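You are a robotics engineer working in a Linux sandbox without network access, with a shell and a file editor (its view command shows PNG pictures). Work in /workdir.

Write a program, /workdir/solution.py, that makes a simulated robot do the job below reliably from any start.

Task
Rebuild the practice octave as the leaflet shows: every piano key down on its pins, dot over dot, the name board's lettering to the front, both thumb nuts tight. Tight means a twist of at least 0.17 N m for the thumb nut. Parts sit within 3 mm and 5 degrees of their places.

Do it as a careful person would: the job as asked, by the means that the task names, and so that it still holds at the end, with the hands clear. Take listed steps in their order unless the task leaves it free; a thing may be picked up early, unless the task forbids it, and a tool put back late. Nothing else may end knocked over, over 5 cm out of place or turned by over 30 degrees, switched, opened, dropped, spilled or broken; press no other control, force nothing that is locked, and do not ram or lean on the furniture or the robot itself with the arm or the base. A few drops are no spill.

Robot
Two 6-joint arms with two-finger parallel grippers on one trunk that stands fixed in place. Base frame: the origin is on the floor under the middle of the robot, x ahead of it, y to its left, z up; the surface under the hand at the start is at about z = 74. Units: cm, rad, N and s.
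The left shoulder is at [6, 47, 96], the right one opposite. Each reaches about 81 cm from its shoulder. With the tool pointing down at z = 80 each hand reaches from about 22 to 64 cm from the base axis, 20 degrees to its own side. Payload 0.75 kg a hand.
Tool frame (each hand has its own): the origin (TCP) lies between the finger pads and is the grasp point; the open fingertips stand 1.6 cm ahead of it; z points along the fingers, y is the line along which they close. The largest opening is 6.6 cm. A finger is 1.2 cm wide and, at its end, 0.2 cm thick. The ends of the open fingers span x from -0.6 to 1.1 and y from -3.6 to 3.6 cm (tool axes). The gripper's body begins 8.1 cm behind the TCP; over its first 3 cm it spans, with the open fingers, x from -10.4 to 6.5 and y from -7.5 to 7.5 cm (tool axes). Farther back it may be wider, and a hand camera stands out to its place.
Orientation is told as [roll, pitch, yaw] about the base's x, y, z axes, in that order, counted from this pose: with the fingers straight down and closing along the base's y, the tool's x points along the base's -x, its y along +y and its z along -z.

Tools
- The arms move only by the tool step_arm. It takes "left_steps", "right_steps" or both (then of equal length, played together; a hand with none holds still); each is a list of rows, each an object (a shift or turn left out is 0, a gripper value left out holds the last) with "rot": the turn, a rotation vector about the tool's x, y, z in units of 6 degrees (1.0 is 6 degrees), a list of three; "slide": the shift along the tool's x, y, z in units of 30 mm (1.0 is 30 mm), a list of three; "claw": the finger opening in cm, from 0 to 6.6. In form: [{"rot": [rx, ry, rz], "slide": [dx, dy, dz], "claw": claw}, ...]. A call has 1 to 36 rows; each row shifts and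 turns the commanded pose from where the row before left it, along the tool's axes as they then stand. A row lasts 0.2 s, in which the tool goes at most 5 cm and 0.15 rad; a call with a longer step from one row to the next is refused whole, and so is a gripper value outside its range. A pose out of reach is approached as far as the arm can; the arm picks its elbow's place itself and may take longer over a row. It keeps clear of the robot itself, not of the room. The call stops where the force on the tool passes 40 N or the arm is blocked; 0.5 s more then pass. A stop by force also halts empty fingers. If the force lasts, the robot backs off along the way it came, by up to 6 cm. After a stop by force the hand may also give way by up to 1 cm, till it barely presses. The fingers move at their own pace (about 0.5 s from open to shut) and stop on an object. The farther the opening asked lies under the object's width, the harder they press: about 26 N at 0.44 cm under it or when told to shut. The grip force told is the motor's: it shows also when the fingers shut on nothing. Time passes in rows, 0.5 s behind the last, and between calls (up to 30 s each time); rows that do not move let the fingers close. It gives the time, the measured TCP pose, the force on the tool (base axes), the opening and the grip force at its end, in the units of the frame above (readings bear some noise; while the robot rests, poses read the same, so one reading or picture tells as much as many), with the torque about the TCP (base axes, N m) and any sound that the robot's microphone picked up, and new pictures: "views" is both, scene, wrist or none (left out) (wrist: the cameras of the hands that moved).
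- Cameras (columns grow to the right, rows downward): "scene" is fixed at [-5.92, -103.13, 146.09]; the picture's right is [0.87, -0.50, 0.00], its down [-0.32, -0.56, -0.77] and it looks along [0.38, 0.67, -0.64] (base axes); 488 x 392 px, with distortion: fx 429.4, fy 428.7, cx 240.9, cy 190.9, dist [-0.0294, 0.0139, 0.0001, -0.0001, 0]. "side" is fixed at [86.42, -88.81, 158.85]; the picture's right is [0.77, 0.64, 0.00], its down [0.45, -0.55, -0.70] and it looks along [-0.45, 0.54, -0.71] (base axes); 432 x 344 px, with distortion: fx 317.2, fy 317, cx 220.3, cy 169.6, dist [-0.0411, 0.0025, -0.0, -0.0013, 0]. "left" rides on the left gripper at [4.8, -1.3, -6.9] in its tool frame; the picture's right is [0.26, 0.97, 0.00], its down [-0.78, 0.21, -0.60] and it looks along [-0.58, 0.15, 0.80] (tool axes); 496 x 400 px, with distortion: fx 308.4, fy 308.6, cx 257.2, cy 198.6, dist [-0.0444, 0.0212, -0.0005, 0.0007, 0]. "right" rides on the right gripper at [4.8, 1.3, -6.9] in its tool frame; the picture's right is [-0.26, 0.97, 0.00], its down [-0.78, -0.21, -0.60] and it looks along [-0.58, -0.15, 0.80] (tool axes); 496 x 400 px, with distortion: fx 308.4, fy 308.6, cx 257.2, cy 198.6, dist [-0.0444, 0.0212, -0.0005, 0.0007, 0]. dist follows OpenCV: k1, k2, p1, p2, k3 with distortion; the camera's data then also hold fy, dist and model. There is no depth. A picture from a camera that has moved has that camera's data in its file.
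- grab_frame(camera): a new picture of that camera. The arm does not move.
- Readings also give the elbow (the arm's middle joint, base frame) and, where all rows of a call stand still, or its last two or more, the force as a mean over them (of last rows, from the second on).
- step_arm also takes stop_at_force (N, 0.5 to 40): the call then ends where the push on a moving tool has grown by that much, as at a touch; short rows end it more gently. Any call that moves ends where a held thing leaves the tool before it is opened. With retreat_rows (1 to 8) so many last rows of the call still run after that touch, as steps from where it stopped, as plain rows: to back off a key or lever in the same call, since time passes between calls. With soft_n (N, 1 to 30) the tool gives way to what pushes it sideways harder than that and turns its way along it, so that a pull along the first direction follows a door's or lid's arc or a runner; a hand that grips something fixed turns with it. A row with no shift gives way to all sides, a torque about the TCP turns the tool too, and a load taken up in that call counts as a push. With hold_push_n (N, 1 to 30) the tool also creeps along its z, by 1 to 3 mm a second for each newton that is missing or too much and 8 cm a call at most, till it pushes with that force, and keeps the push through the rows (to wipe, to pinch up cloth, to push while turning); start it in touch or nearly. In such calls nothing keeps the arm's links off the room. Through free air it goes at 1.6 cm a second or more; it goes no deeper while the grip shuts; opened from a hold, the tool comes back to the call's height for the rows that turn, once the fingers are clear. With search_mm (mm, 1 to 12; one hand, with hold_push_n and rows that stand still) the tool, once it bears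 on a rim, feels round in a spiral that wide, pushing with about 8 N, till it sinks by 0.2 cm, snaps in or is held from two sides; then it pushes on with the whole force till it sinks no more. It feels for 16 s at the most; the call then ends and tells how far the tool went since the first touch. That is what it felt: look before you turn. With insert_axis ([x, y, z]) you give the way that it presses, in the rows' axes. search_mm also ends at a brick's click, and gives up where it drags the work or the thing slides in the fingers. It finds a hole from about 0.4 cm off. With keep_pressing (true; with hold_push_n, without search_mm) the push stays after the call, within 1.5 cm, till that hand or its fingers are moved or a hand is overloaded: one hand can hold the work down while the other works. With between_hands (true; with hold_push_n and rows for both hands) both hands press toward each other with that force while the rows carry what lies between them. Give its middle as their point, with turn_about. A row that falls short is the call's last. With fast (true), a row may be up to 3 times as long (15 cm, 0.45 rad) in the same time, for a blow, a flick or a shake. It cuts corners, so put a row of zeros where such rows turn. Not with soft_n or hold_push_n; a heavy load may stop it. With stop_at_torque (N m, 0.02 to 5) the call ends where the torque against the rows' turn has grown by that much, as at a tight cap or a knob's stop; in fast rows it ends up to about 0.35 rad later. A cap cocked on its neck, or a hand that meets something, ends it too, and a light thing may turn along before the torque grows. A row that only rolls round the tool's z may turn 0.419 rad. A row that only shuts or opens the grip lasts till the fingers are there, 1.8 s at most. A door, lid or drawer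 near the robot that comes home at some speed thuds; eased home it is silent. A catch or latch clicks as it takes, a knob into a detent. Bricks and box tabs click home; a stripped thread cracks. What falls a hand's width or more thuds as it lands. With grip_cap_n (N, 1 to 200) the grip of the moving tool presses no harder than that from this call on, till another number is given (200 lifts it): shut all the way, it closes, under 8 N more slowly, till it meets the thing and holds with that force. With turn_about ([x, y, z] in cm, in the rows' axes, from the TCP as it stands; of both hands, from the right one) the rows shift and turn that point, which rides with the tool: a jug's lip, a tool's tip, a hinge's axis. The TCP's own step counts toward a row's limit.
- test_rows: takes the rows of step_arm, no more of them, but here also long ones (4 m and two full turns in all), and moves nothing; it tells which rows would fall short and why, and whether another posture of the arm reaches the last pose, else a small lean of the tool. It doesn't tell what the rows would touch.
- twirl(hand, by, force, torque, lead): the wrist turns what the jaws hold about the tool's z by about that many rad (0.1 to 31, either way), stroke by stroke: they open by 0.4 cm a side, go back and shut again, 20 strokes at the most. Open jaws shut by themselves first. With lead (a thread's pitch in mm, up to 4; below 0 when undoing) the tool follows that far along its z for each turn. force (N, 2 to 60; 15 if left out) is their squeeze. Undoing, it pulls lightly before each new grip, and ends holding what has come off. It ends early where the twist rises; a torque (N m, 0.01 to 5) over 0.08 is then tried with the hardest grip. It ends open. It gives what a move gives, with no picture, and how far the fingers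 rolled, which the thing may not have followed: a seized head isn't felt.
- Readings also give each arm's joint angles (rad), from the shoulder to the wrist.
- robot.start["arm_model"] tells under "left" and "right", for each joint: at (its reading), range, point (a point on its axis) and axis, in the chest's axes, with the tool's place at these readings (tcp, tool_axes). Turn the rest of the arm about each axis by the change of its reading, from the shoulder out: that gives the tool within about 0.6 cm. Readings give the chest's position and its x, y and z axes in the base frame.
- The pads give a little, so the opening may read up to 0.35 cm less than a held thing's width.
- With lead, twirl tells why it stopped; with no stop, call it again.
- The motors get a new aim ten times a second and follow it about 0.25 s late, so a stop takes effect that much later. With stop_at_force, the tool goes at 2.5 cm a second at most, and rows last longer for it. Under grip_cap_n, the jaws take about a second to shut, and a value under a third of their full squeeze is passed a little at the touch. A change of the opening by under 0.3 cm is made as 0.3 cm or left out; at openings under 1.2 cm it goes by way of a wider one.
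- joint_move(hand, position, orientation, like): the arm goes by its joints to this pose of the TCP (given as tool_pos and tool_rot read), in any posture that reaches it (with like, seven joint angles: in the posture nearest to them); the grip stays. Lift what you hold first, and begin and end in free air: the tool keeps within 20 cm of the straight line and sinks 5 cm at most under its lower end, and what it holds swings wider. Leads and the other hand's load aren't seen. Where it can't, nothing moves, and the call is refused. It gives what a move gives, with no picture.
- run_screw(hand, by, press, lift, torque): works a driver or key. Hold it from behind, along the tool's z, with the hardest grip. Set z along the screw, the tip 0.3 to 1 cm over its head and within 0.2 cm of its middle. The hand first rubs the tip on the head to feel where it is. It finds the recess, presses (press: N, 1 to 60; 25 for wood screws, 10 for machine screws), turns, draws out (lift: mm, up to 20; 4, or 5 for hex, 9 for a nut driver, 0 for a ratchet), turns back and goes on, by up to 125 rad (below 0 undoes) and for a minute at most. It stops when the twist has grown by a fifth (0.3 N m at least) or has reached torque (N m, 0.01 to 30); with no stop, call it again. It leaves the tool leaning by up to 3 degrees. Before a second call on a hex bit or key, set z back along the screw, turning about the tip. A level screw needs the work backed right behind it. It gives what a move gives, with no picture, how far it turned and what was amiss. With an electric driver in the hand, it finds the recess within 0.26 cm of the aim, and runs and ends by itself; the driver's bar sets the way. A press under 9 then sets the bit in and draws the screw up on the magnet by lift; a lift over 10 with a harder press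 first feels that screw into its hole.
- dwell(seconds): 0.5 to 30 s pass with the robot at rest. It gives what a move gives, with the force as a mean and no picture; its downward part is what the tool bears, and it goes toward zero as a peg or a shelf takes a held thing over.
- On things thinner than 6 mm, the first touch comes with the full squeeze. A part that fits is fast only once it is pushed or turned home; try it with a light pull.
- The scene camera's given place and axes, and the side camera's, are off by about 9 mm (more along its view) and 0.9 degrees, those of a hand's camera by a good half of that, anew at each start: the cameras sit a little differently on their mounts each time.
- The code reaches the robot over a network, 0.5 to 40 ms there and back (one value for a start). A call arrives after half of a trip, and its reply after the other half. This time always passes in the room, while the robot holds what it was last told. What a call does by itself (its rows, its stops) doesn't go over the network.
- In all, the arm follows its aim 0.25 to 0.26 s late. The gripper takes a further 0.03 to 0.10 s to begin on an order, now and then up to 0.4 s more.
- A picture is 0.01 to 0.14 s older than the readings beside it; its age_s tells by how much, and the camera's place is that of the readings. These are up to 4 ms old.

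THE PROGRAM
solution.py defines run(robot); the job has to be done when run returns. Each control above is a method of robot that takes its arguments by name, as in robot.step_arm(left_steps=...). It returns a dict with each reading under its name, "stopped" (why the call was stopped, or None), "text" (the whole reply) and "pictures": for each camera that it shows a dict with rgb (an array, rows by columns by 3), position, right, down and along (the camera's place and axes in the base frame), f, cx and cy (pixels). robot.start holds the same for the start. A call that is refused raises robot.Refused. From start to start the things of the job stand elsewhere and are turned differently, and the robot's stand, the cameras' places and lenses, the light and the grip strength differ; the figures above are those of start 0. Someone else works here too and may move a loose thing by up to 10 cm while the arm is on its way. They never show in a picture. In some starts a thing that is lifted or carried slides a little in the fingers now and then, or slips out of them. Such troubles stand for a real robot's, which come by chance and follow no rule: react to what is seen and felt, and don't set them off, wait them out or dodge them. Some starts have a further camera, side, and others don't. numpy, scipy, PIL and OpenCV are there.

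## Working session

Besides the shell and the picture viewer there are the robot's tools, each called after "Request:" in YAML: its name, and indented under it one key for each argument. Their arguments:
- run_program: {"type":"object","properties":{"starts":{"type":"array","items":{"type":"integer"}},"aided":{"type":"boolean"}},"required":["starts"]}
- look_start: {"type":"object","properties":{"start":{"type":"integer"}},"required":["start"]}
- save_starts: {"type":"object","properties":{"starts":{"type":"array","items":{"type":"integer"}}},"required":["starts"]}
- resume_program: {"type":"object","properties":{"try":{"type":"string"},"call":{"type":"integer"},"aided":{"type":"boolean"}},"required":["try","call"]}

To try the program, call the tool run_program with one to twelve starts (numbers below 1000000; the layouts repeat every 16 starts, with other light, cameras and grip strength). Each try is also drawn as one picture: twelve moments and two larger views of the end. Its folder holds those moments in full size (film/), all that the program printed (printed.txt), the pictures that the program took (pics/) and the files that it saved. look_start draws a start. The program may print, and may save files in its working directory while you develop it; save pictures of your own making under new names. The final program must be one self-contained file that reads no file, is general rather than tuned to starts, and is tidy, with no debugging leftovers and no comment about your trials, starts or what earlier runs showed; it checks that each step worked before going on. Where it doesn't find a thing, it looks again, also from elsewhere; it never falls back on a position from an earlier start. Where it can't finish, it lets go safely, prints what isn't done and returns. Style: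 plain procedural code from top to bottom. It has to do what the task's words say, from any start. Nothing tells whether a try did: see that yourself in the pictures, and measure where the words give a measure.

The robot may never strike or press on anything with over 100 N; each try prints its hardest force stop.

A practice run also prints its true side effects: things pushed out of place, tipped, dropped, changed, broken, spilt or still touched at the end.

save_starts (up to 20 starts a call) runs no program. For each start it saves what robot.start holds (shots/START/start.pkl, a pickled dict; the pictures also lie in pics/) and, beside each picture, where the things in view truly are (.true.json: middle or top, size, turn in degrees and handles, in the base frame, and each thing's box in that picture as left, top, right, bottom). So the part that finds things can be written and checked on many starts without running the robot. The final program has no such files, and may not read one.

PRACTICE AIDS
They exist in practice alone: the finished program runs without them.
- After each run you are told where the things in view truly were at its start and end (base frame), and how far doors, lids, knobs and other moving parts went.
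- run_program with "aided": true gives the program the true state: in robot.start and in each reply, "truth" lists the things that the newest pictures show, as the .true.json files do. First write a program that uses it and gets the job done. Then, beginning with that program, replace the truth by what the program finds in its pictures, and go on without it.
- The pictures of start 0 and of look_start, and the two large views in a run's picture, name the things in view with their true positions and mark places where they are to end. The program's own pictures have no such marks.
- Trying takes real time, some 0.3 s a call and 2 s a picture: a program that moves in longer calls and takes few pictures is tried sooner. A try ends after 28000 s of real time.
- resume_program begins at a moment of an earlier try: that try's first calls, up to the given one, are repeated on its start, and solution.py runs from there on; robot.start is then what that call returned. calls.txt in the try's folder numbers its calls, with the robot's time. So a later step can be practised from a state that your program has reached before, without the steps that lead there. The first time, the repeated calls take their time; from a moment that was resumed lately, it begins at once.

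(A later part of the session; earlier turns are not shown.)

```bash
cd /workdir && sed -n 1,330p src/j_hold.py
```

```text
# ---------------------------------------------------------------- taking, carrying and setting down

TIP = 1.63  # of the fingers, ahead of the TCP
IN_HAND = np.array([0.25, 0.04, 0.15, 0.006, 0.025, 0.006])
BAR_IN_HAND = np.array([0.02, 0.04, 0.04, 0.006, 0.006, 0.006])  # the hand's camera sees little but its long edges
IN_THE_AIR = np.array([0.4, 0.5, 0.5, 0.03, 0.02, 0.02])
NUT_IN_HAND = np.array([0.12, 0.12, 0.15, 0.003, 0.003, 0.001])
NUT_LEAN = 0.66  # as far as a hand can lean either way over the table


def make_hold(part, side, along, yaw, pitch, roll):
    """tool is the tool's pose in the part's frame; at yaw 0 the hand's camera is on the side of the part's front.

    The hand comes from the part's top, turned by so many quarters about its length as side tells.
    The open fingers need a span to pass the part. Once it is lifted, the pads turn it square: laid is the hold after that.
    A nut is held on the wrist's axis, or by a leaning hand with the fingertips beyond its middle, lest it be squeezed out.
    """
    centre, breadth, top = section(part, along)
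    width, height = (top, breadth) if side % 2 else (breadth, top)
    lowest = 0.3 + (width / 2 + 0.45) * abs(np.sin(roll))
    level = max(height - part.depth - 1.5 * abs(roll), lowest) + 0.4 * abs(np.sin(pitch))
    upper, lower = width / 2 * np.cos(roll) + (height - level) * abs(np.sin(roll)), width / 2 / np.cos(roll)
    middle = pose(centre, turn(X * side * np.pi / 2) @ turn(Z * yaw))
    beyond, pad = -0.35 * np.sin(pitch) * (part.kind == "nut"), 0.3 * bool(part.kind != "nut" or pitch)
    tool, laid = (middle @ hand_pose((beyond, 0, level - height / 2), 0, pitch, angle)
                  @ pose((-pad, np.sign(angle) * (upper - lower) / 2, -TIP)) for angle in (roll, 0))
    suits = along in part.grips and not (side or roll or (part.kind in KEYS and yaw))
    suits = suits and abs(pitch) <= (0 if part.kind == "nut" else 0.45)
    return Record(tool=tool, side=side, middle=middle, width=width, depth=height - level, pitch=pitch, roll=roll, suits=suits,
                  span=upper + lower, laid=Record(tool=laid, span=width),
                  cost=0.15 * abs(along - part.grips[0]) + 2 * abs(pitch) + 8 * abs(roll))


@functools.lru_cache
def holds(part, side=0):
    """The ways to hold a part, the best first; some suit its fitting too."""
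    yaws = np.arange(12) * np.pi / 6 if part.kind == "nut" else (0, np.pi)
    pitches = (0, -0.1, 0.15, -0.2, 0.3, -0.3, -0.45, 0.45, -0.6, -0.75, -0.9)
    rolls = (0,) if part.kind == "nut" else (0, *np.outer((0.15, 0.3, 0.45, 0.6, 0.7, 0.8, 0.9), (1, -1)).ravel())
    found = (make_hold(part, side, *way) for way in itertools.product(part.grips + part.spare_grips, yaws, pitches, rolls))
    return sorted((hold for hold in found if hold.depth > 0.35 + hold.width / 2 * abs(np.sin(hold.roll))), key=lambda hold: hold.cost)


def has_room(bench, arm, part, a, hold, play_room, rise, spare=0.15):
    """Whether the hand can come down on the part in the pose a and go up again; fitted keys give way to a finger."""
    tool = a @ hold.tool
    if spare_reach(arm, [tool, shifted(tool, Z * rise)]).min() < spare:
        return False
    points = apply(tool, hand_points(hold.span + play_room))
    body = points[-len(BODY_POINTS):]
    if body[:, 2].min() < TABLE + 1.2 or points[:, 2].min() < TABLE + 0.1:
        return False
    soft = [key for key in bench.parts if key.kind in KEYS and key.base and part.kind == "strip"]
    return (clearance(bench, points, [part, *soft]) > 0.1 and clearance(bench, body, [part]) > 0.9
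            and clearance(bench, points - tool[:3, 2] * 2.5, [part]) > 0.1)


def strain(arm, tools):
    """The cost of poses for which the arm is nearly stretched out, since it is unsteady there."""
    spare = spare_reach(arm, tools)
    return 0.9 * np.maximum(2.2 - spare, 0) + 4 * np.maximum(0.8 - spare, 0)


def fitting_ways(bench, part, spare=0.15):
    """The arms and holds with which the part can be put in its place; place is on the frame."""
    places = [part.place @ flat_pose(0, 0, 0, yaw) for yaw in (0, np.pi)[:1 + (part.kind in ("strip", "rail"))]]
    lowest = Z * (part.drop + 0.5 * (part.kind == "strip"))
    for hold, arm, place in itertools.product([hold for hold in holds(part) if hold.suits], bench.arms, places):
        a = shifted(bench.frame.pose @ place, lowest)
        if has_room(bench, arm, part, a, hold, 0.4, part.entry, spare):
            cost = hold.cost + abs(hold.pitch) + 2 * strain(arm, a @ hold.tool)[0]
            yield Record(arm=arm, hold=hold, cost=cost, place=place, relay=None)


def free_spots(bench, part, passing, breadth):
    """Poses where the part could be set down, and what each costs: on the table or, in passing, on the shelf."""
    outlines = [footprint(thing.form, thing.last_seen, 4.0) if thing.pose is None else footprint(thing.form, thing.pose)
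                for thing in bench.things if thing is not part and not (thing.pose is None and thing.last_seen is None)]
    room = cv2.distanceTransform(uncovered(bench, outlines), cv2.DIST_L2, 5) * CELL
    yaws = np.arange(12) * np.pi / 6
    spots = np.array([flat_pose(x, y, TABLE, yaw) for x in range(24, 57, 3) for y in range(-75, 58, 3) for yaw in yaws])
    spine = spots[:, None, :2, 3] + spots[:, None, :2, 0] * np.linspace(part.form.low[0], part.form.high[0], 11)[:, None]
    free = room[cells_at(spine)].min(1).clip(0, 8) - breadth / 2
    shelf = [flat_pose(SHELF_EDGE - 5 - abs(np.cos(yaw)) * part.form.high[0], 0, SHELF, yaw) for yaw in yaws[[2, 3, 4, 8, 9, 10]]]
    shelf = [a for a in shelf if clearance(bench, apply(a, part_points(part)), [part, bench.platform]) > 2 and passing]
    shelf_cost = 0.3 if part.kind in KEYS else 4.0
    return np.reshape([*spots[free > 1.3], *shelf], (-1, 4, 4)), np.r_[0.1 + 1.8 / free[free > 1.3] ** 2, [shelf_cost] * len(shelf)]


def relay_plan(bench, part, picks, passing):
    """The cheapest way to set the part down so that it can be taken anew for its fitting."""
    fits = sorted(fitting_ways(bench, part), key=lambda way: way.cost)[:10]
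    spots, costs = free_spots(bench, part, passing, part.width)
    if not len(spots):
        return None
    distances = [np.linalg.norm(spots[:, :2, 3] - a[:2, 3], axis=1) for a in (part.pose, bench.frame.pose @ part.place)]
    costs = costs + 0.005 * sum(distances) + 0.05 * (1 - spots[:, :2, 0] @ part.pose[:2, 0])
    by_pick, by_fit = (np.float32([np.where(spare_reach(way.arm, shifted(spots @ way.hold.laid.tool, Z * 3)) > 1.5, way.cost, np.inf)
                                   for way in ways]).reshape(-1, len(spots)) for ways in (picks, fits))
    totals, tested = by_pick[:, None] + by_fit + np.float32(costs), {}
    options = np.flatnonzero(np.isfinite(totals))
    for option in options[np.argsort(totals.flat[options])]:
        i, j, n = np.unravel_index(option, totals.shape)
        for way in (picks[i], fits[j]):
            if (way, n) not in tested:
                tested[way, n] = has_room(bench, way.arm, part, spots[n], way.hold.laid, 1.2, 3, 1.1)
        if tested[picks[i], n] and tested[fits[j], n]:
            return Record(arm=picks[i].arm, hold=picks[i].hold, cost=totals[i, j, n] + 1.0, place=None, relay=spots[n])
    return None


def picking_ways(bench, part, side, play_room):
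    """Some arms and holds with which the part can be taken by that side."""
    picks, ways = [], holds(part, side)
    for arm in bench.arms:
        costs = strain(arm, part.pose @ np.array([hold.tool for hold in ways])) + [hold.cost for hold in ways]
        for cost, hold in sorted(zip(costs, ways), key=lambda item: item[0]):
            if (cost < 20 and sum(pick.arm is arm and pick.hold.pitch == hold.pitch for pick in picks) < 2
                    and has_room(bench, arm, part, part.pose, hold, play_room, 1, -0.5 if part.kind == "cheek" else 0.15)):
                picks.append(Record(arm=arm, hold=hold, cost=cost, place=None, relay=None))
    return picks


def turning_hold(nut, lie, lean, yaw):
    """A hold across the disc of a fallen nut. The hand leans toward the nut's top, and will lean back to set it down."""
    middle = pose(Z * (0.96 if lie < 1.5 else 0.7), turn(X * (lie * np.pi / 2 - lean)) @ turn(Z * yaw))
    return Record(tool=middle @ pose(matrix=DOWN) @ pose((-0.3, 0, 0.4 - TIP)), side=max(lie - (lean + NUT_LEAN) / (np.pi / 2), 0),
                  middle=middle, width=nut.width, span=nut.width, depth=1.5, pitch=lean, roll=0, cost=0)


def turning_plan(bench, nut):
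    """The arm and hold with which a fallen nut can be turned farthest toward upright."""
    level, lie = nut_lie(nut.pose)
    spins, plans = np.arange(12 if lie > 1.85 else 1) * np.pi / 6, []
    for arm, spin, lean, yaw in itertools.product(bench.arms, spins, (NUT_LEAN, 0.55, 0.4, 0.2, 0, -0.3), (np.pi / 2, -np.pi / 2)):
        a, hold = level @ flat_pose(0, 0, 0, spin), turning_hold(nut, lie, lean, yaw)
        if has_room(bench, arm, nut, a, hold, 0.9, 1):
            cost = 5 * hold.side + abs(lean) + 3 * np.exp(-spare_reach(arm, a @ hold.tool)[0] / 4)
            plans.append(Record(arm=arm, hold=hold, cost=cost, place=None, relay=None, pose=a))
    plan = min(plans, key=lambda plan: plan.cost, default=None)
    nut.pose = plan.pose if plan else nut.pose
    return plan


def make_plan(bench, part, relay_only=False):
    """The cheapest arm and hold to take the part with, and where to bring it: to its place or first to a relay."""
    if part.kind == "nut" and part.pose[2, 2] < 0.95:
        return turning_plan(bench, part)
    fits = sorted(fitting_ways(bench, part), key=lambda way: way.cost)
    if not fits:
        raise Setback(f"the hands cannot get at the place of the {part.name}")
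    for side, play_room in itertools.product(sides_up(part), (0.9, 0.45)):
        plans = [Record(**{**vars(fit), "cost": fit.cost + strain(fit.arm, part.pose @ fit.hold.tool)[0]}) for fit in fits[:40]
                 if not (side or relay_only) and has_room(bench, fit.arm, part, part.pose, fit.hold, play_room, 1)]
        if not any(plan.cost < 1.3 for plan in plans):
            picks = picking_ways(bench, part, side, play_room)
            plans += picks if side else filter(None, [relay_plan(bench, part, picks, not relay_only)])
        if plans:
            return min(plans, key=lambda plan: plan.cost)
    return None


def sight(bench, arm, part):
    """Makes sure that a loose part and those round it lie where they are thought to."""
    spreads = {thing: freedom(thing, 0.15, 0.01) for thing in near(bench, part, 12) if thing in loose_parts(bench)}
    spreads[part] = freedom(part, 0.4, 0.03)
    before = {thing: thing.pose for thing in spreads}
    matches = look(bench, arm, spreads, CAMERA_SPREAD * (0.4 if part.kind in BARS else 1))
    note("sight", part.name, arm.side, matches[part].overall, matches[part].share, matches[part].count, gap(before[part], part.pose), bench.shot.slack)
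    for thing in reversed(spreads):
        if absent(matches[thing]) or (thing is part and not matches[part].good):
            thing.pose = before[thing]
            if not thing.unmoved:
                lose(thing)
                raise Setback(f"the {thing.name} is not where it was")


def sight_offered(bench, arm, part, shots):
    """Measures where the other hand truly holds the part out, from a new shot and the earlier ones."""
    giver, probe = part.holder, Record(**{**vars(part), "holder": None})
    others = [thing for thing in bench.things if thing is not part]
    shots.append(snap(bench, arm))
    match = refine(shots, [probe, *others], {probe: IN_THE_AIR}, WIDE[1:], slack=None)[probe]
    note("offered", match.overall, match.share, match.count, gap(part.pose, probe.pose))
    if match.overall < 0.18:
        raise Setback(f"the {part.name} is not where the other hand should hold it")
    giver.trim = probe.pose @ inverse(part.pose) @ giver.trim
    read_arms(bench, bench.reply)


def close_on(bench, arm, part, hold, opening):
    """Goes down on the part from just above it and shuts the fingers."""
    tool = part.pose @ hold.tool
    arrive(bench, arm, tool, 0.16, pace=0.3)
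    set_fingers(bench, arm, 0)
    note("gripped", arm.opening, gap(tool, arm.pose))
    if not hold.width - 0.45 < arm.opening < hold.width + 0.3 + abs(hold.roll):
        set_fingers(bench, arm, opening)
        if not part.holder:
            lose(part)
        raise Setback(f"the grip missed the {part.name}")


def grasp(bench, arm, part, hold, opening):
    """Goes down on the part from just above it and takes it into the hand."""
    close_on(bench, arm, part, hold, opening)
    grip = inverse(arm.pose) @ part.pose
    arm.held, arm.hold, part.holder, part.grip = part, hold, arm, squared(grip, hold)
    part.base, part.done, part.askew, part.unmoved, part.match = None, False, False, False, 0.0
    return grip


def stand_off(arm, tool, distance):
    """The tool's pose drawn back along the fingers; partly upward where the wrist would come too near straight."""
    poses = [drawn_in(arm, shifted(tool @ pose(-Z * (distance - up)), Z * up)) for up in distance * np.array([0, 0.3, 0.6])]
    return next((a for a in poses if spare_reach(arm, a)[0] > 0), poses[0])


def take(bench, arm, part, hold):
    """Looks at the part from close by, grips it and lifts it a little."""
    make_way(bench, arm)
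    travel(bench, arm, stand_off(arm, part.pose @ hold.tool, 7), claw=6.6)
    sight(bench, arm, part)
    opening = hold.span + next((extra for extra in (1.6, 1.2) if has_room(bench, arm, part, part.pose, hold, extra + 0.4, 0, -9)), 0.8)
    arrive(bench, arm, drawn_in(arm, part.pose @ hold.tool @ pose(-Z * (hold.depth + 0.9 + 2 * abs(hold.roll))), 0.1), 0.2, claw=opening)
    sight(bench, arm, part)
    grip = grasp(bench, arm, part, hold, opening)
    lift(bench, arm)
    guesses = [squared(grip, hold, share) for share in (0.5, 0.0) if not flat_in_hand(arm)]
    inspect(bench, arm, guesses + [slid(part.grip, 0, pitch) for pitch in (0.13, -0.13, 0.26, -0.26)])


def take_over(bench, arm, part, hold):
    """Takes the part that the other hand holds out, after looking at it from aside and from close by."""
    giver, shots = part.holder, []
    aside = 4 * np.sign(giver.pose[:3, 2] @ (part.pose @ hold.tool)[:3, 1])
    travel(bench, arm, part.pose @ hold.tool @ pose((0, aside, -7)), claw=6.6)
    sight_offered(bench, arm, part, shots)
    for back, opening in ((6, 6.6), (hold.depth + 1.2, hold.width + 2)):
        arrive(bench, arm, part.pose @ hold.tool @ pose(-Z * back), 0.2, claw=opening)
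        sight_offered(bench, arm, part, shots)
    grasp(bench, arm, part, hold, opening)
    giver.held = None
    set_fingers(bench, giver, giver.opening + 1.6)
    back_off(bench, giver)
    inspect(bench, arm)


def back_off(bench, arm):
    move(bench, arm, drawn_in(arm, arm.pose @ pose(-Z * 5)), pace=0.6)


def flat_in_hand(arm):
    """Whether the opening tells that the pads lie flat on the part."""
    return arm.opening < arm.hold.width + 0.05


def lift(bench, arm):
    """Raises what the hand has gripped; what lies under the shelf's edge is first drawn out along its length."""
    part, steps = arm.held, [Z * 1.5, Z * 5]
    under = SHELF_EDGE + 1.2 - footprint(part.form, part.pose)[:, 0, 0].min()
    if under > 0 and part.pose[2, 3] < SHELF - 1:
        along = part.pose[:3, 0] * [1, 1, 0]
        out = under * (along / along[0] if abs(along[0]) > 0.6 else X)
        rise = Z * np.clip(SHELF_UNDERSIDE - 0.8 - top_of(part), 0.1, 0.7)
        steps = [rise, rise + out, Z * 5 + out]
    move(bench, arm, *(drawn_in(arm, shifted(arm.pose, step), 0.1 + step[2] / 16) for step in steps), pace=0.5)


def slid(grip, along, pitch):
    """The pose of a part in the hand after it has slid and turned between the pads."""
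    return pose((along, 0, 1), turn(Y * pitch)) @ pose(-Z) @ grip


def squared(grip, hold, share=1.0):
    """The pose of a part in the hand once the pads have turned its sides flat against them, or by a share of that."""
    across = (grip @ hold.middle)[:3, 1]
    axis = np.cross(across, Y * np.sign(across[1]))
    grip = pose(Z * TIP, turn(share * axis * np.arcsin(norm(axis)) / max(norm(axis), 1e-9))) @ pose(-Z * TIP) @ grip
    return shifted(grip, -Y * share * (grip @ hold.middle)[1, 3])


def best_grip(bench, shot, part, spread, groups, enough):
    """Fits a held part to a shot from one grip after another, group by group, till it matches well enough."""
    tried = []
    for group in groups:
        for part.grip in group:
            part.pose = part.holder.pose @ part.grip
            matches = refine([shot], bench.things, {part: spread}, MEDIUM)
            match = matches[part]
            score = match.overall * (1 if match.good else 0.6) if shot.arm is part.holder else (match.overall + match.share) / 2
            unproven = match.share < 0.15 and abs(untwist(inverse(groups[0][0]) @ part.grip)[0]) > 0.5
            tried.append((score * (1 if not tried else 0.4 if unproven else 0.8), part.grip, shot.slack, matches))
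        if max(item[0] for item in tried) > enough:
            break
    score, part.grip, shot.slack, matches = max(tried, key=lambda item: item[0])
    trim_by(bench, shot)
    if part.grip is not tried[0][1] or len(tried) > 9: note("GUESSES", len(tried), tried[0][0], score)
    note("inspect" if shot.arm is part.holder else "helper", matches[part].overall, matches[part].share, matches[part].count, matches[bench.frame].overall, matches[bench.frame].count, untwist(inverse(groups[0][0]) @ part.grip), bench.shot.slack)
    return score, matches


def inspect(bench, arm, guesses=()):
    """Measures how the part lies in the hand, starting from how it lay, from these guesses and, if need be, from others."""
    part, shot = arm.held, snap(bench, arm)
    before = squared(part.grip, arm.hold, 0.5 * flat_in_hand(arm))
    spread = NUT_IN_HAND if part.kind == "nut" else BAR_IN_HAND if part.kind in BARS else IN_HAND
    slides = (0,) if part.kind in BARS else (0, 0.8, -0.8, 1.6, -1.6)
    others = [slid(before, along, pitch) for along in slides for pitch in (0, 0.15, -0.15, 0.3, -0.3)][1:]
    part.match, matches = best_grip(bench, shot, part, spread, ([before, *guesses], others), max(0.22, 0.68 * part.match))
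    return matches


def let_go(bench, arm, extra):
    part = arm.held
    arm.held = part.holder = None
    set_fingers(bench, arm, arm.opening + extra)


def set_down(bench, arm, plan=None):
    """Sets what the hand holds down where it can be taken well, or else on the nearest spot that is free."""
    part, side = arm.held, arm.hold.side
    rest = resting(part, side)
    lowest = apply(rest @ inverse(part.grip), hand_points(arm.opening + 1.2))[:, 2].min()
    hold = Record(tool=inverse(rest) @ shifted(rest @ inverse(part.grip), Z * np.clip(0.15 - lowest, 0, 1)), span=arm.opening)
    if not (side or plan and has_room(bench, arm, part, plan.relay, hold, 1.2, 3, 0.8)):
        plan = relay_plan(bench, part, [Record(arm=arm, hold=Record(laid=hold), cost=0)], True)
    spots, costs = free_spots(bench, part, not side, arm.opening)
```

```bash
cd /workdir && cat src/e_fit.py src/c_vis.py
```

```text
# ---------------------------------------------------------------- fitting cameras and things to pictures

WIDE = ((40, 18), (28, 12), (18, 7), (10, 4), (6, 2), (4, 1))  # pixels: how far to seek edges, and how sure they are
MEDIUM, FINE = WIDE[2:], WIDE[4:]
OFFSET_SPREAD = np.array([0.025, 0.012, 0.012, 0.05, 0.02, 0.03])
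CAMERA_SPREAD = np.array([0.15, 0.15, 0.15, 0.004, 0.004, 0.004])


def lying(a, shift, yaw):
    """The spread of the pose a where it can only slide and turn on a level top."""
    upward = np.arange(3) == np.abs(a[2, :3]).argmax()
    return np.r_[np.where(upward, 1e-3, shift), np.where(upward, yaw, 1e-4)]


def take_shot(bench, arm):
    """The picture of this hand's camera in the last reply."""
    other = other_arm(bench, arm)
    return Record(picture=bench.reply["pictures"][arm.side], arm=arm, joints=arm.joints, opening=arm.opening,
                  fingers=finger_mask(arm.opening), other=(other.opening, other.pose), slack=np.zeros(6))


def camera_pose(shot):
    return tool_poses(shot.arm, shot.joints[None] + shot.arm.offsets)[0] @ shot.arm.mount @ twist(shot.slack)


def masks_in(shot):
    """The fingers of both hands, as shapes and poses in the camera's frame."""
    opening, a = shot.other
    return [(shot.fingers, inverse(shot.arm.mount)), (finger_mask(round(opening, 1)), inverse(camera_pose(shot)) @ a)]


def camera_jacobian(shot):
    """The camera's twist per unit of each joint's offset."""
    poses = tool_poses(shot.arm, shot.joints + shot.arm.offsets + 1e-4 * np.eye(7, 6, -1)) @ shot.arm.mount
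    return np.array([untwist(inverse(poses[0]) @ a) for a in poses[1:]]).T / 1e-4


def in_view(form, a):
    corners = apply(a, list(itertools.product(*zip(form.low, form.high))))
    walls = np.array([[1, 0, 0.9], [-1, 0, 0.9], [0, 1, 0.72], [0, -1, 0.72]])
    return (corners @ walls.T > 0).any(0).all()


def bodies_in(shot, things):
    """Those of the things that may show in a shot, and their shapes and poses in the camera's frame."""
    view = inverse(camera_pose(shot))
    placed = {thing: inverse(shot.arm.mount) @ thing.grip if thing.holder is shot.arm else view @ thing.pose
              for thing in things if thing.pose is not None}
    shown = [thing for thing, a in placed.items() if in_view(thing.form, a)]
    return shown, [(thing.form, placed[thing]) for thing in shown]


def refine(shots, things, spreads, schedule, arms=(), slack=CAMERA_SPREAD):
    """Shifts the cameras, the things named in spreads and the arms' joint offsets till the edges match.

    With no slack the cameras stay as they are, and the other things count only for what they hide.

    Gives for each thing the number of its clear edge points, and the share of them that were found,
    lengthwise or crosswise, whichever is less. Fitted parts go and count with the frame.
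    """
    cameras = [] if slack is None else shots
    unknowns = [*arms, *cameras, *spreads]
    columns = {unknown: np.arange(6) + 6 * n for n, unknown in enumerate(unknowns)}
    firmness = np.concatenate([OFFSET_SPREAD] * len(arms) + [slack] * len(cameras) + list(spreads.values())) ** -2.0
    strayed = np.concatenate([arm.offsets for arm in arms] + [shot.slack for shot in cameras] + [np.zeros(6)] * len(spreads))
    leaders = {thing: thing.base if thing.base in things and thing not in spreads else thing for thing in things}
    for reach, blur in schedule:
        terms = []
        for shot in shots:
            shown, bodies = bodies_in(shot, things)
            sought = [n for n, thing in enumerate(shown) if cameras or thing in spreads]
            if not sought:
                continue
            seen = find_edges(shot.picture, bodies, sought, reach, camera_pose(shot)[2, :3], masks=masks_in(shot))
            focal = shot.picture["f"]
            standing = np.array([thing.holder is not shot.arm for thing in shown])[seen.body, None]
            blocks = {shot: -edge_jacobian(seen.points, seen.across, focal, np.eye(4)) * standing} if cameras else {}
            if shot.arm in arms:
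                blocks[shot.arm] = blocks[shot] @ camera_jacobian(shot)
            for n, thing in enumerate(shown):
                if thing in spreads:
                    moved = np.array([leaders[other] is thing for other in shown])[seen.body, None]
                    blocks[thing] = edge_jacobian(seen.points, seen.across, focal, bodies[n][1]) * moved
            terms.append((seen, shown, bodies, np.hstack(list(blocks.values())), np.concatenate([columns[k] for k in blocks])))
        step = np.zeros(len(firmness))
        for spread in np.geomspace(blur, blur / 2, 5):
            normal, pull = np.diag(firmness), -firmness * (strayed + step)
            for seen, shown, bodies, jacobian, where in terms:
                miss, seen.found = assign(seen, jacobian @ step[where], spread)
                weighted = jacobian.T * seen.found / (4 * spread ** 2 + 1)
                normal[np.ix_(where, where)] += weighted @ jacobian
                pull[where] += weighted @ miss
            step += np.linalg.solve(normal, pull)
        strayed += step
        for arm in arms:
            arm.offsets = strayed[columns[arm]]
        for shot in cameras:
            shot.slack = strayed[columns[shot]]
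        for thing in spreads:
            thing.pose = thing.pose @ twist(step[columns[thing]])
            if thing.holder:
                thing.grip = thing.grip @ twist(step[columns[thing]])
        for thing, leader in leaders.items():
            if leader is not thing:
                thing.pose = leader.pose @ thing.place
    matches = {thing: Record(found=np.zeros(3), sought=np.zeros(3)) for thing in things}
    for seen, shown, bodies, jacobian, where in terms:
        for n, thing in enumerate(shown):
            own = np.array([thing in (other, leaders[other]) for other in shown])[seen.body] & seen.clear & seen.inside
            ways = edge_jacobian(seen.points[own], seen.across[own], 1, bodies[n][1])[:, :3] ** 2
            ways /= ways.sum(1, keepdims=True)
            matches[thing].found += seen.found[own] @ ways
            matches[thing].sought += ways.sum(0)
    for match in matches.values():
        match.share, match.count = (match.found / (match.sought + 1))[:2].min(), match.sought.sum()
        match.overall = match.found.sum() / (match.count + 8)
        match.good = match.overall > 0.18 and ((match.found + 1) / (match.sought + 3))[:2].min() > 0.2
    return matches


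def mount_in(shot):
    """Where the hand's camera sits on the tool, from the fingers' edges in one of its pictures."""
    picture, fingers = shot.picture, shape(finger_solids(shot.opening))
    axes = Rotation.from_matrix(np.array([picture["right"], picture["down"], picture["along"]]).T).as_matrix()
    told = mount = inverse(tool_poses(shot.arm, shot.joints[None])[0]) @ pose(picture["position"], axes)
    firmness = np.diag(0.5 / np.repeat([0.4, 0.01], 3) ** 2)
    for reach, blur in ((45, 20), *WIDE[1:]):
        seen = find_edges(picture, [(fingers, inverse(mount))], [0], reach, axes[2], 4.0)
        useful = seen.outline & seen.inside & (apply(mount, seen.points)[:, 2] > -3.6)
        jacobian = -edge_jacobian(seen.points, seen.across, picture["f"], np.eye(4))
        strayed, step = untwist(inverse(told) @ mount), np.zeros(6)
        for spread in np.geomspace(blur, blur / 2, 8):
            miss, found = assign(seen, jacobian @ step, spread)
            weighted = jacobian.T * found * useful / (4 * max(spread, 0.7) ** 2)
            step += np.linalg.solve(weighted @ jacobian + firmness, weighted @ miss - firmness @ (strayed + step))
        mount = mount @ twist(step)
    return untwist(mount)


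# ---------------------------------------------------------------- matching shapes to pictures

GLEAM = np.array([[0.55, 0.55, 0.35], [0.25, 0.3, 0.55], *0.1 * np.eye(3)])  # how the colour of polished brass may vary
BUNDLE = 800  # rays that are cast together


def to_pixels(picture, flat):
    """Pixels of points on the camera's plane z = 1."""
    x, y = flat[..., 0], flat[..., 1]
    k1, k2, p1, p2, k3 = picture.get("dist", np.zeros(5))
    r = np.minimum(x * x + y * y, 2.5)
    scale = 1 + r * (k1 + r * (k2 + r * k3))
    column = picture["f"] * (x * scale + 2 * p1 * x * y + p2 * (r + 2 * x * x)) + picture["cx"]
    row = picture.get("fy", picture["f"]) * (y * scale + p1 * (r + 2 * y * y) + 2 * p2 * x * y) + picture["cy"]
    return column.astype(np.float32), row.astype(np.float32)


def colours_at(picture, flat):
    """Colours at a two-dimensional array of such points, and which of them lie in the picture."""
    column, row = to_pixels(picture, flat)
    height, width = picture["rgb"].shape[:2]
    inside = (column > 2) & (column < width - 3) & (row > 2) & (row < height - 3)
    return cv2.remap(picture["rgb"].astype(np.float32), column, row, cv2.INTER_LINEAR), inside


def cast(bodies, flat):
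    """Depth, paint, face normal and body of what each ray meets first; bodies are (shape, pose in camera)."""
    corners = np.concatenate([apply(a, form.corners) for form, a in bodies])
    planes, flat = np.concatenate([form.planes @ inverse(a) for form, a in bodies], dtype=np.float32), flat.astype(np.float32)
    paints = np.concatenate([form.paint for form, a in bodies])
    owners = np.concatenate([np.full(len(form.paint), n) for n, (form, a) in enumerate(bodies)])
    outline = corners[..., :2] / np.maximum(corners[..., 2:], 1e-3)
    crosses = (corners[..., 2].min(1) < 1e-3)[:, None]
    low, high = np.where(crosses, -9, outline.min(1)), np.where(crosses, 9, outline.max(1))
    met = Record(depth=np.full(len(flat), 999.0), paint=np.full(len(flat), PAINT["table"]),
                 normal=np.zeros((len(flat), 3)), body=np.full(len(flat), -1))
    for first in range(0, len(flat), BUNDLE):
        x, y = flat[first:first + BUNDLE].T[..., None]
        ray, item = np.nonzero((x > low[:, 0]) & (x < high[:, 0]) & (y > low[:, 1]) & (y < high[:, 1]))
        tested = planes[item]
        slope = tested[..., 0] * x[ray] + tested[..., 1] * y[ray] + tested[..., 2]
        depth = -tested[..., 3] / np.where(np.abs(slope) < 1e-9, 1e-9, slope)
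        entries = np.where(slope < 0, depth, -np.inf)
        entry, face = entries.max(1), entries.argmax(1)
        hits = np.flatnonzero((entry > 0) & (entry < np.where(slope >= 0, depth, np.inf).min(1)))
        hits = hits[np.argsort(entry[hits])]
        hits = hits[np.unique(ray[hits], return_index=True)[1]]
        ray = first + ray[hits]
        met.depth[ray], met.paint[ray] = entry[hits], paints[item[hits]]
        met.normal[ray], met.body[ray] = tested[hits, face[hits], :3], owners[item[hits]]
    return met


def shaded(met, up):
    """The logarithms of the colours that the rays meet; steep faces are darker."""
    paints, aslant = LOG_PAINTS[met.paint], np.where(met.body < 0, 0, 1 - np.clip(met.normal @ up, 0, 1))
    return paints - (0.29 * aslant * (paints.mean(1) - 3.3))[:, None]


def edge_points(form, a, spacing):
    """Points in the camera's frame along those edges of a shape that face it, evenly spaced in the picture."""
    facing = form.faces @ inverse(a)[:, 3] > 0
    chosen = np.flatnonzero(np.where(form.sharp, facing.any(1), facing[:, 0] != facing[:, 1]))
    ends = apply(a, form.ends[chosen])
    walls = np.array([[1, 0, 0.9], [-1, 0, 0.9], [0, 1, 0.72], [0, -1, 0.72], [0, 0, 1]])
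    first, last = ends[:, 0] @ walls.T - 0.2, ends[:, 1] @ walls.T - 0.2
    crossing = first / np.where(np.abs(first - last) < 1e-9, 1e-9, first - last)
    begin = np.where(first < 0, np.where(last < 0, 2, crossing), 0).max(1)
    end = np.where(last < 0, crossing, 1).min(1)
    kept = begin < end
    chosen, ends, begin, end = chosen[kept], ends[kept], begin[kept], end[kept]
    along = ends[:, 1] - ends[:, 0]
    p, q = ends[:, 0] + begin[:, None] * along, ends[:, 0] + end[:, None] * along
    span = q[:, :2] / q[:, 2:] - p[:, :2] / p[:, 2:]
    length = np.linalg.norm(span, axis=1)
    counts = (np.minimum(2 * length / spacing, length / spacing + 1.5) + (chosen * 0.618) % 1).astype(int)
    edge = np.repeat(np.arange(len(counts)), counts)
    share = (np.arange(len(edge)) - np.repeat(np.cumsum(counts) - counts, counts) + 0.5) / counts[edge]
    share = share * p[edge, 2] / (share * p[edge, 2] + (1 - share) * q[edge, 2])
    across = np.c_[-span[edge, 1], span[edge, 0]] / length[edge, None]
    return p[edge] + share[:, None] * (q - p)[edge], across, chosen[edge]


def find_edges(picture, bodies, sought, reach, up, spacing=6.0, masks=()):
    """For points on the visible edges of the sought bodies: the likeliest edges in the picture across them."""
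    pixel = 1 / picture["f"]
    found = [edge_points(*bodies[n], spacing * pixel) for n in sought]
    points, across, edge = (np.concatenate(column) for column in zip(*found))
    body = np.concatenate([np.full(len(item[0]), n) for n, item in zip(sought, found)])
    flat, count = points[:, :2] / points[:, 2:], len(points)
    met = cast(bodies, np.concatenate([flat - 1.6 * pixel * across, flat + 1.6 * pixel * across, flat]))
    one, two = slice(0, count), slice(count, 2 * count)
    paints = shaded(met, up)
    change = paints[two] - paints[one]
    shines = (met.paint[one] == PAINT["brass"]) != (met.paint[two] == PAINT["brass"])
    differs = (np.abs(change).max(1) > 0.2) | shines
    bends = (met.normal[one] * met.normal[two]).sum(1) < 0.75
    steps = np.abs(met.depth[one] - met.depth[two]) > 0.04 * points[:, 2]
    keep = (met.depth[2 * count:] > points[:, 2] - 0.08) & (differs | bends | steps)
    keep &= (met.body[one] == body) | (met.body[two] == body)
    if len(masks):
        keep &= cast(masks, flat).depth > points[:, 2]
    change = change[keep]
    seen = Record(points=points[keep], across=across[keep], flat=flat[keep], body=body[keep], edge=edge[keep],
                  clear=differs[keep], outline=(met.body[one] != met.body[two])[keep], inside=np.zeros(keep.sum(), bool),
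                  offsets=np.zeros((keep.sum(), 4)), odds=np.zeros((keep.sum(), 4)))
    if not keep.any():
        return seen

    stations = np.arange(-reach - 3, reach + 4)
    line = seen.flat[:, None] + stations[:, None] * pixel * seen.across[:, None]
    sideways = (seen.across[:, ::-1] * [pixel, -pixel])[:, None]
    profile, inside = colours_at(picture, line)
    for side in (-1.3, 1.3):
        profile += colours_at(picture, line + side * sideways)[0]
    profile /= 3
    slope = np.linalg.norm(profile[:, 4:-2] - profile[:, 2:-4], axis=2)
    logs = np.log(profile + 15)
    step = (logs[:, 5:-1] + logs[:, 6:] - logs[:, 1:-5] - logs[:, :-6]) / 2
    miss = step - change[:, None]
    spread = (0.22 ** 2 * np.ones((3, 3)) + 0.06 ** 2 * np.eye(3) + 0.35 ** 2 * change[:, :, None] * change[:, None, :]
              + shines[keep, None, None] * (GLEAM.T @ GLEAM))
    likeness = np.exp(-0.4 * np.einsum("nsi,nij,nsj->ns", miss, np.linalg.inv(spread), miss, optimize=True))
    contrast = (slope / (profile[:, 3:-3].mean(2) + 25)) ** 2
    odds = (likeness + 0.01) * contrast / (contrast + 0.2 ** 2) * (inside[:, :-6] & inside[:, 6:])
    odds[:, 1:-1] *= (slope[:, 1:-1] >= slope[:, :-2]) & (slope[:, 1:-1] > slope[:, 2:])
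    best = 1 + np.argsort(-odds[:, 1:-1], axis=1)[:, :4]
    before, peak, after = (np.take_along_axis(slope, best + k, 1) for k in (-1, 0, 1))
    seen.offsets = best - reach + np.clip(0.5 * (after - before) / (np.abs(2 * peak - before - after) + 1e-6), -1, 1)
    seen.odds = np.take_along_axis(odds, best, 1) * np.where(seen.clear, 1.0, 0.35)[:, None]
    seen.inside = inside[:, reach] & inside[:, reach + 6]
    return seen


def assign(seen, moved, blur):
    """Residuals and weights of edge points that have moved so many pixels, for a given uncertainty."""
    miss = seen.offsets - moved[:, None]
    odds = seen.odds * np.exp(-0.5 * (miss / blur) ** 2)
    total = odds.sum(1) + 1e-9
    return (odds * miss).sum(1) / total, total / (total + 0.08)


def edge_jacobian(points, across, focal, a):
    """Pixels across the edges per unit of a twist in the frame a (a pose in the camera's frame)."""
    slope = focal * np.c_[across, -(across * points[:, :2]).sum(1) / points[:, 2]] / points[:, 2:]
    return np.c_[slope @ a[:3, :3], np.cross(points - a[:3, 3], slope) @ a[:3, :3]]
```

```bash
cd /workdir && cat nt.sh; for r in 027 028 029 030 031; do for d in runs/${r}_start*; do s=${d##*start}; W=150 ./nt.sh $((10#$r)) $s 0 9999 | awk -v tag="$r/$s" '/ == /{part=$3" "$4} /GUESSES/{g=$0; getline; print tag, part, g, "|", $2,$3,$4,$5,$8,$9,$10,$11,$12,$13}' ; done; done | grep -E "strip|name|rail" | cut -c1-170
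```

```text
# nt.sh RUN START from to [grep pattern]
awk -v a=$3 -v b=$4 '{n=substr($1,2)+0; if (n>=a && n<=b) print}' runs/$(printf %03d $1)_start$2/notes.txt | grep -v "! stops so far[^(]*$" | grep -E "${5:-.}" | sed 's/array(//g; s/  */ /g; s/\[ /[/g; s/ \]/]/g; s/ t=[0-9]*//' | cut -c1-${W:-170}
027/91 name board [638] GUESSES 9 0.19 0.26 | inspect 0.33 0.21 143.0 [0.048 -0.008 -0.012 -0. 0.001 0.154]
027/93 front strip [570] GUESSES 5 0.11 0.22 | inspect 0.27 0.01 112.0 [0.298 0.077 0.019 -0.001 -0.149 -0.004]
027/93 front strip [578] GUESSES 5 0.09 0.17 | inspect 0.22 0.01 117.0 [-0.292 0.05 0.04 -0.004 0.151 -0.004]
027/95 name board [601] GUESSES 5 0.08 0.09 | inspect 0.18 0.0 117.0 [-0.411 -0.012 0.063 0.001 0.149 -0.003]
027/95 name board [618] GUESSES 5 0.09 0.27 | inspect 0.33 0.0 109.0 [0.43 -0.021 0.005 -0. -0.152 -0.009]
027/95 name board [632] GUESSES 5 0.19 0.25 | inspect 0.31 0.0 116.0 [0.443 -0.011 -0.025 0. -0.149 0.005]
028/99 front strip [570] GUESSES 5 0.08 0.15 | inspect 0.18 0.0 83.0 [-0.341 -0.081 0.08 0.003 0.151 0.003]
029/104 name board [616] GUESSES 5 0.11 0.16 | inspect 0.19 0.0 142.0 [0.385 -0.012 -0.011 -0. -0.148 0.013]
029/115 name board [640] GUESSES 5 0.23 0.27 | inspect 0.34 0.0 158.0 [-0.341 0.044 0.094 -0.006 0.146 -0.02]
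029/115 name board [656] GUESSES 5 0.21 0.25 | inspect 0.31 0.0 158.0 [-0.327 0.026 0.086 -0.005 0.147 -0.018]
030/126 front strip [568] GUESSES 5 0.24 0.28 | inspect 0.35 0.0 122.0 [0.287 -0.086 -0.065 0. -0.149 0.012]
030/126 front strip [573] GUESSES 5 0.21 0.25 | inspect 0.31 0.0 120.0 [-0.286 -0.043 0.093 0.002 0.149 -0.004]
030/127 name board [624] GUESSES 5 0.1 0.18 | inspect 0.22 0.0 65.0 [0.432 -0.039 -0.004 0.002 -0.149 0.005]
030/128 front strip [628] GUESSES 5 0.19 0.2 | inspect 0.25 0.0 85.0 [0.287 -0.019 -0.004 -0. -0.15 0.003]
031/131 front strip [542] GUESSES 5 0.17 0.3 | inspect 0.38 0.0 183.0 [0.359 0.123 -0.626 0.003 -0.15 -0.003]
031/134 rail right [786] GUESSES 5 0.19 0.25 | inspect 0.31 0.0 60.0 [0.144 -0.068 -0.03 -0.001 -0.149 0.004]
031/134 rail right [798] GUESSES 5 0.2 0.23 | inspect 0.29 0.0 57.0 [0.147 -0.055 -0.028 -0.001 -0.149 0.003]
031/134 rail right [821] GUESSES 5 0.2 0.22 | inspect 0.27 0.0 62.0 [0.106 -0.056 -0.041 -0.001 -0.15 0.003]
031/136 rail right [932] GUESSES 5 0.17 0.27 | inspect 0.33 0.0 57.0 [-0.384 0.001 0.077 -0.001 0.3 -0.006]
031/138 rail right [676] GUESSES 5 0.11 0.2 | inspect 0.25 0.0 58.0 [-0.147 -0.019 0.052 0. 0.149 -0.002]
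031/140 front strip [587] GUESSES 5 0.1 0.18 | inspect 0.23 0.0 104.0 [0.351 -0.112 0.063 0.006 -0.15 -0.006]
031/141 front strip [662] GUESSES 5 0.33 0.34 | inspect 0.42 0.02 149.0 [0.328 0.016 0.017 0.01 -0.15 -0.002]
031/141 front strip [663] GUESSES 5 0.12 0.12 | helper 0.15 0.16 66.0 [-1.946 -0.008 -0.081 0. 0.022 -0.002]
031/141 front strip [679] GUESSES 5 0.21 0.31 | helper 0.4 0.37 77.0 [1.911 0.007 0.058 -0.001 0.004 0.]
```

```bash
cd /workdir && for x in "27 95 601" "27 95 618" "28 99 570" "29 104 616" "29 115 640" "30 126 568" "30 127 624" "30 128 628" "31 131 542" "31 134 786" "31 136 932" "31 138 676" "31 141 662"; do set -- $x; echo "--- $x"; W=110 ./nt.sh $1 $2 $(($3-5)) $(($3+9)) "inspect|helper|SETBACK|gripped|threaded" | awk '{ if ($2=="inspect"||$2=="helper") print $1,$2,$3,$4,$8,$12; else print $1,$2,$3,$4,$5,$6,$7 }' | tr '\n' ';' | cut -c1-420; echo; done
```

```text
--- 27 95 601
[601] inspect 0.18 0.0 [-0.411 0.149;[602] helper 0.15 0.12 [-0.072 -0.01;[602] threaded [0.038 -0.432 0.339 -0.144 0.006;[604] inspect 0.23 0.0 [-0. -0.;[605] helper 0.19 0.16 [0.183 -0.028;[608] inspect 0.37 0.0 [-0. 0.001;[609] helper 0.38 0.24 [-0.001 0.012;

--- 27 95 618
[618] inspect 0.33 0.0 [0.43 -0.152;[619] helper 0.45 0.31 [-0.12 0.022;[619] threaded [0.226 0.693 1.376 0.142 -0.004;[621] inspect 0.5 0.0 [-0. -0.002;[622] helper 0.46 0.46 [-0.104 0.003;[624] inspect 0.41 0.0 [-0. -0.002;[625] helper 0.52 0.37 [-0.076 0.006;

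--- 28 99 570
[565] helper 0.52 0.39 [-0.063 -0.012;[567] inspect 0.2 0.0 [0. -0.;[568] helper 0.38 0.32 [0.001 0.001;[570] inspect 0.18 0.0 [-0.341 0.151;[575] inspect 0.18 0.0 [-0. -0.;[577] threaded [-0.034 -0.025 0.357 -0.001 0.003;

--- 29 104 616
[616] inspect 0.19 0.0 [0.385 -0.148;[617] helper 0.36 0.36 [-0.141 0.089;[617] threaded [0.034 0.183 -0.076 0.052 0.001;[619] inspect 0.44 0.0 [-0. 0.001;[620] helper 0.54 0.42 [-0.181 0.03;[623] inspect 0.41 0.12 [-0. -0.002;[624] helper 0.58 0.54 [-0.039 0.006;

--- 29 115 640
[640] inspect 0.34 0.0 [-0.341 0.146;[641] helper 0.2 0.21 [-0.094 -0.016;[641] threaded [0.004 -0.376 0.203 -0.124 0.004;[643] inspect 0.4 0.03 [0. -0.002;[644] helper 0.2 0.13 [0.187 -0.043;[647] inspect 0.43 0.3 [-0.002 0.012;[648] helper 0.53 0.4 [0.051 -0.016;

--- 30 126 568
[565] inspect 0.36 0.0 [0. 0.001;[566] helper 0.44 0.44 [-0.203 -0.004;[568] inspect 0.35 0.0 [0.287 -0.149;[569] helper 0.12 0.12 [0.088 0.016;[571] inspect 0.28 0.0 [0. -0.;[573] inspect 0.31 0.0 [-0.286 0.149;[576] threaded [-0.038 -0.068 0.15 -0.003 0.001;

--- 30 127 624
[624] inspect 0.22 0.0 [0.432 -0.149;[625] helper 0.3 0.31 [-0.313 0.067;[625] threaded [0.085 0.261 -0.313 0.069 -0.007;[627] inspect 0.37 0.0 [-0. 0.002;[628] helper 0.54 0.42 [-0.14 0.049;[632] inspect 0.37 0.0 [0. -0.002;[633] helper 0.58 0.43 [0.02 0.012;

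--- 30 128 628
[623] gripped 0.98 [-0.03 -0.113 -0.186 -0.007;[625] inspect 0.48 0.0 [0. -0.;[628] inspect 0.25 0.0 [0.287 -0.15;[629] helper 0.12 0.12 [0.127 0.033;[631] inspect 0.3 0.0 [-0. 0.;[632] helper 0.34 0.27 [-0.155 0.053;[634] inspect 0.19 0.0 [0. 0.001;[636] inspect 0.29 0.0 [-0. 0.;

--- 31 131 542
[537] gripped 0.97 [0.142 0.011 0.029 -0.001;[539] inspect 0.44 0.45 [0.002 -0.;[542] inspect 0.38 0.0 [0.359 -0.15;

--- 31 134 786
[781] inspect 0.38 0.0 [-0. 0.;[782] helper 0.6 0.6 [-0.048 -0.001;[786] inspect 0.31 0.0 [0.144 -0.149;[787] helper 0.16 0.15 [-0.009 0.051;[787] threaded [0.018 0.174 0.057 0.092 -0.005;[789] inspect 0.42 0.0 [-0. 0.002;[790] helper 0.49 0.51 [-0.079 0.08;[792] inspect 0.31 0.0 [-0. -0.;[793] helper 0.56 0.53 [0.007 0.009;

--- 31 136 932
[928] inspect 0.57 0.56 [0.001 0.001;[929] helper 0.62 0.54 [0.034 -0.005;[932] inspect 0.33 0.0 [-0.384 0.3;[933] helper 0.07 0.0 [0. 0.002;[933] SETBACK the rail has slid in;[937] inspect 0.23 0.0 [-0. -0.;

--- 31 138 676
[672] inspect 0.31 0.0 [-0. 0.001;[673] helper 0.62 0.57 [0.005 -0.001;[676] inspect 0.25 0.0 [-0.147 0.149;[677] helper 0.08 0.08 [-0.112 0.004;[677] threaded [-0.061 -0.127 0.423 -0.152 -0.002;[679] inspect 0.31 0.0 [0. -0.001;[680] helper 0.07 0.06 [0.109 -0.031;[682] inspect 0.34 0.0 [0. -0.002;[683] helper 0.52 0.49 [0.078 -0.063;

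--- 31 141 662
[659] inspect 0.63 0.27 [0. -0.001;[660] helper 0.57 0.56 [0.006 -0.001;[662] inspect 0.42 0.02 [0.328 -0.15;[663] helper 0.15 0.16 [-1.946 0.022;[665] inspect 0.46 0.01 [-0. 0.;[667] inspect 0.38 0.0 [-0. -0.;[671] threaded [0.117 -0.293 0.792 -0.01 -0.003;
```

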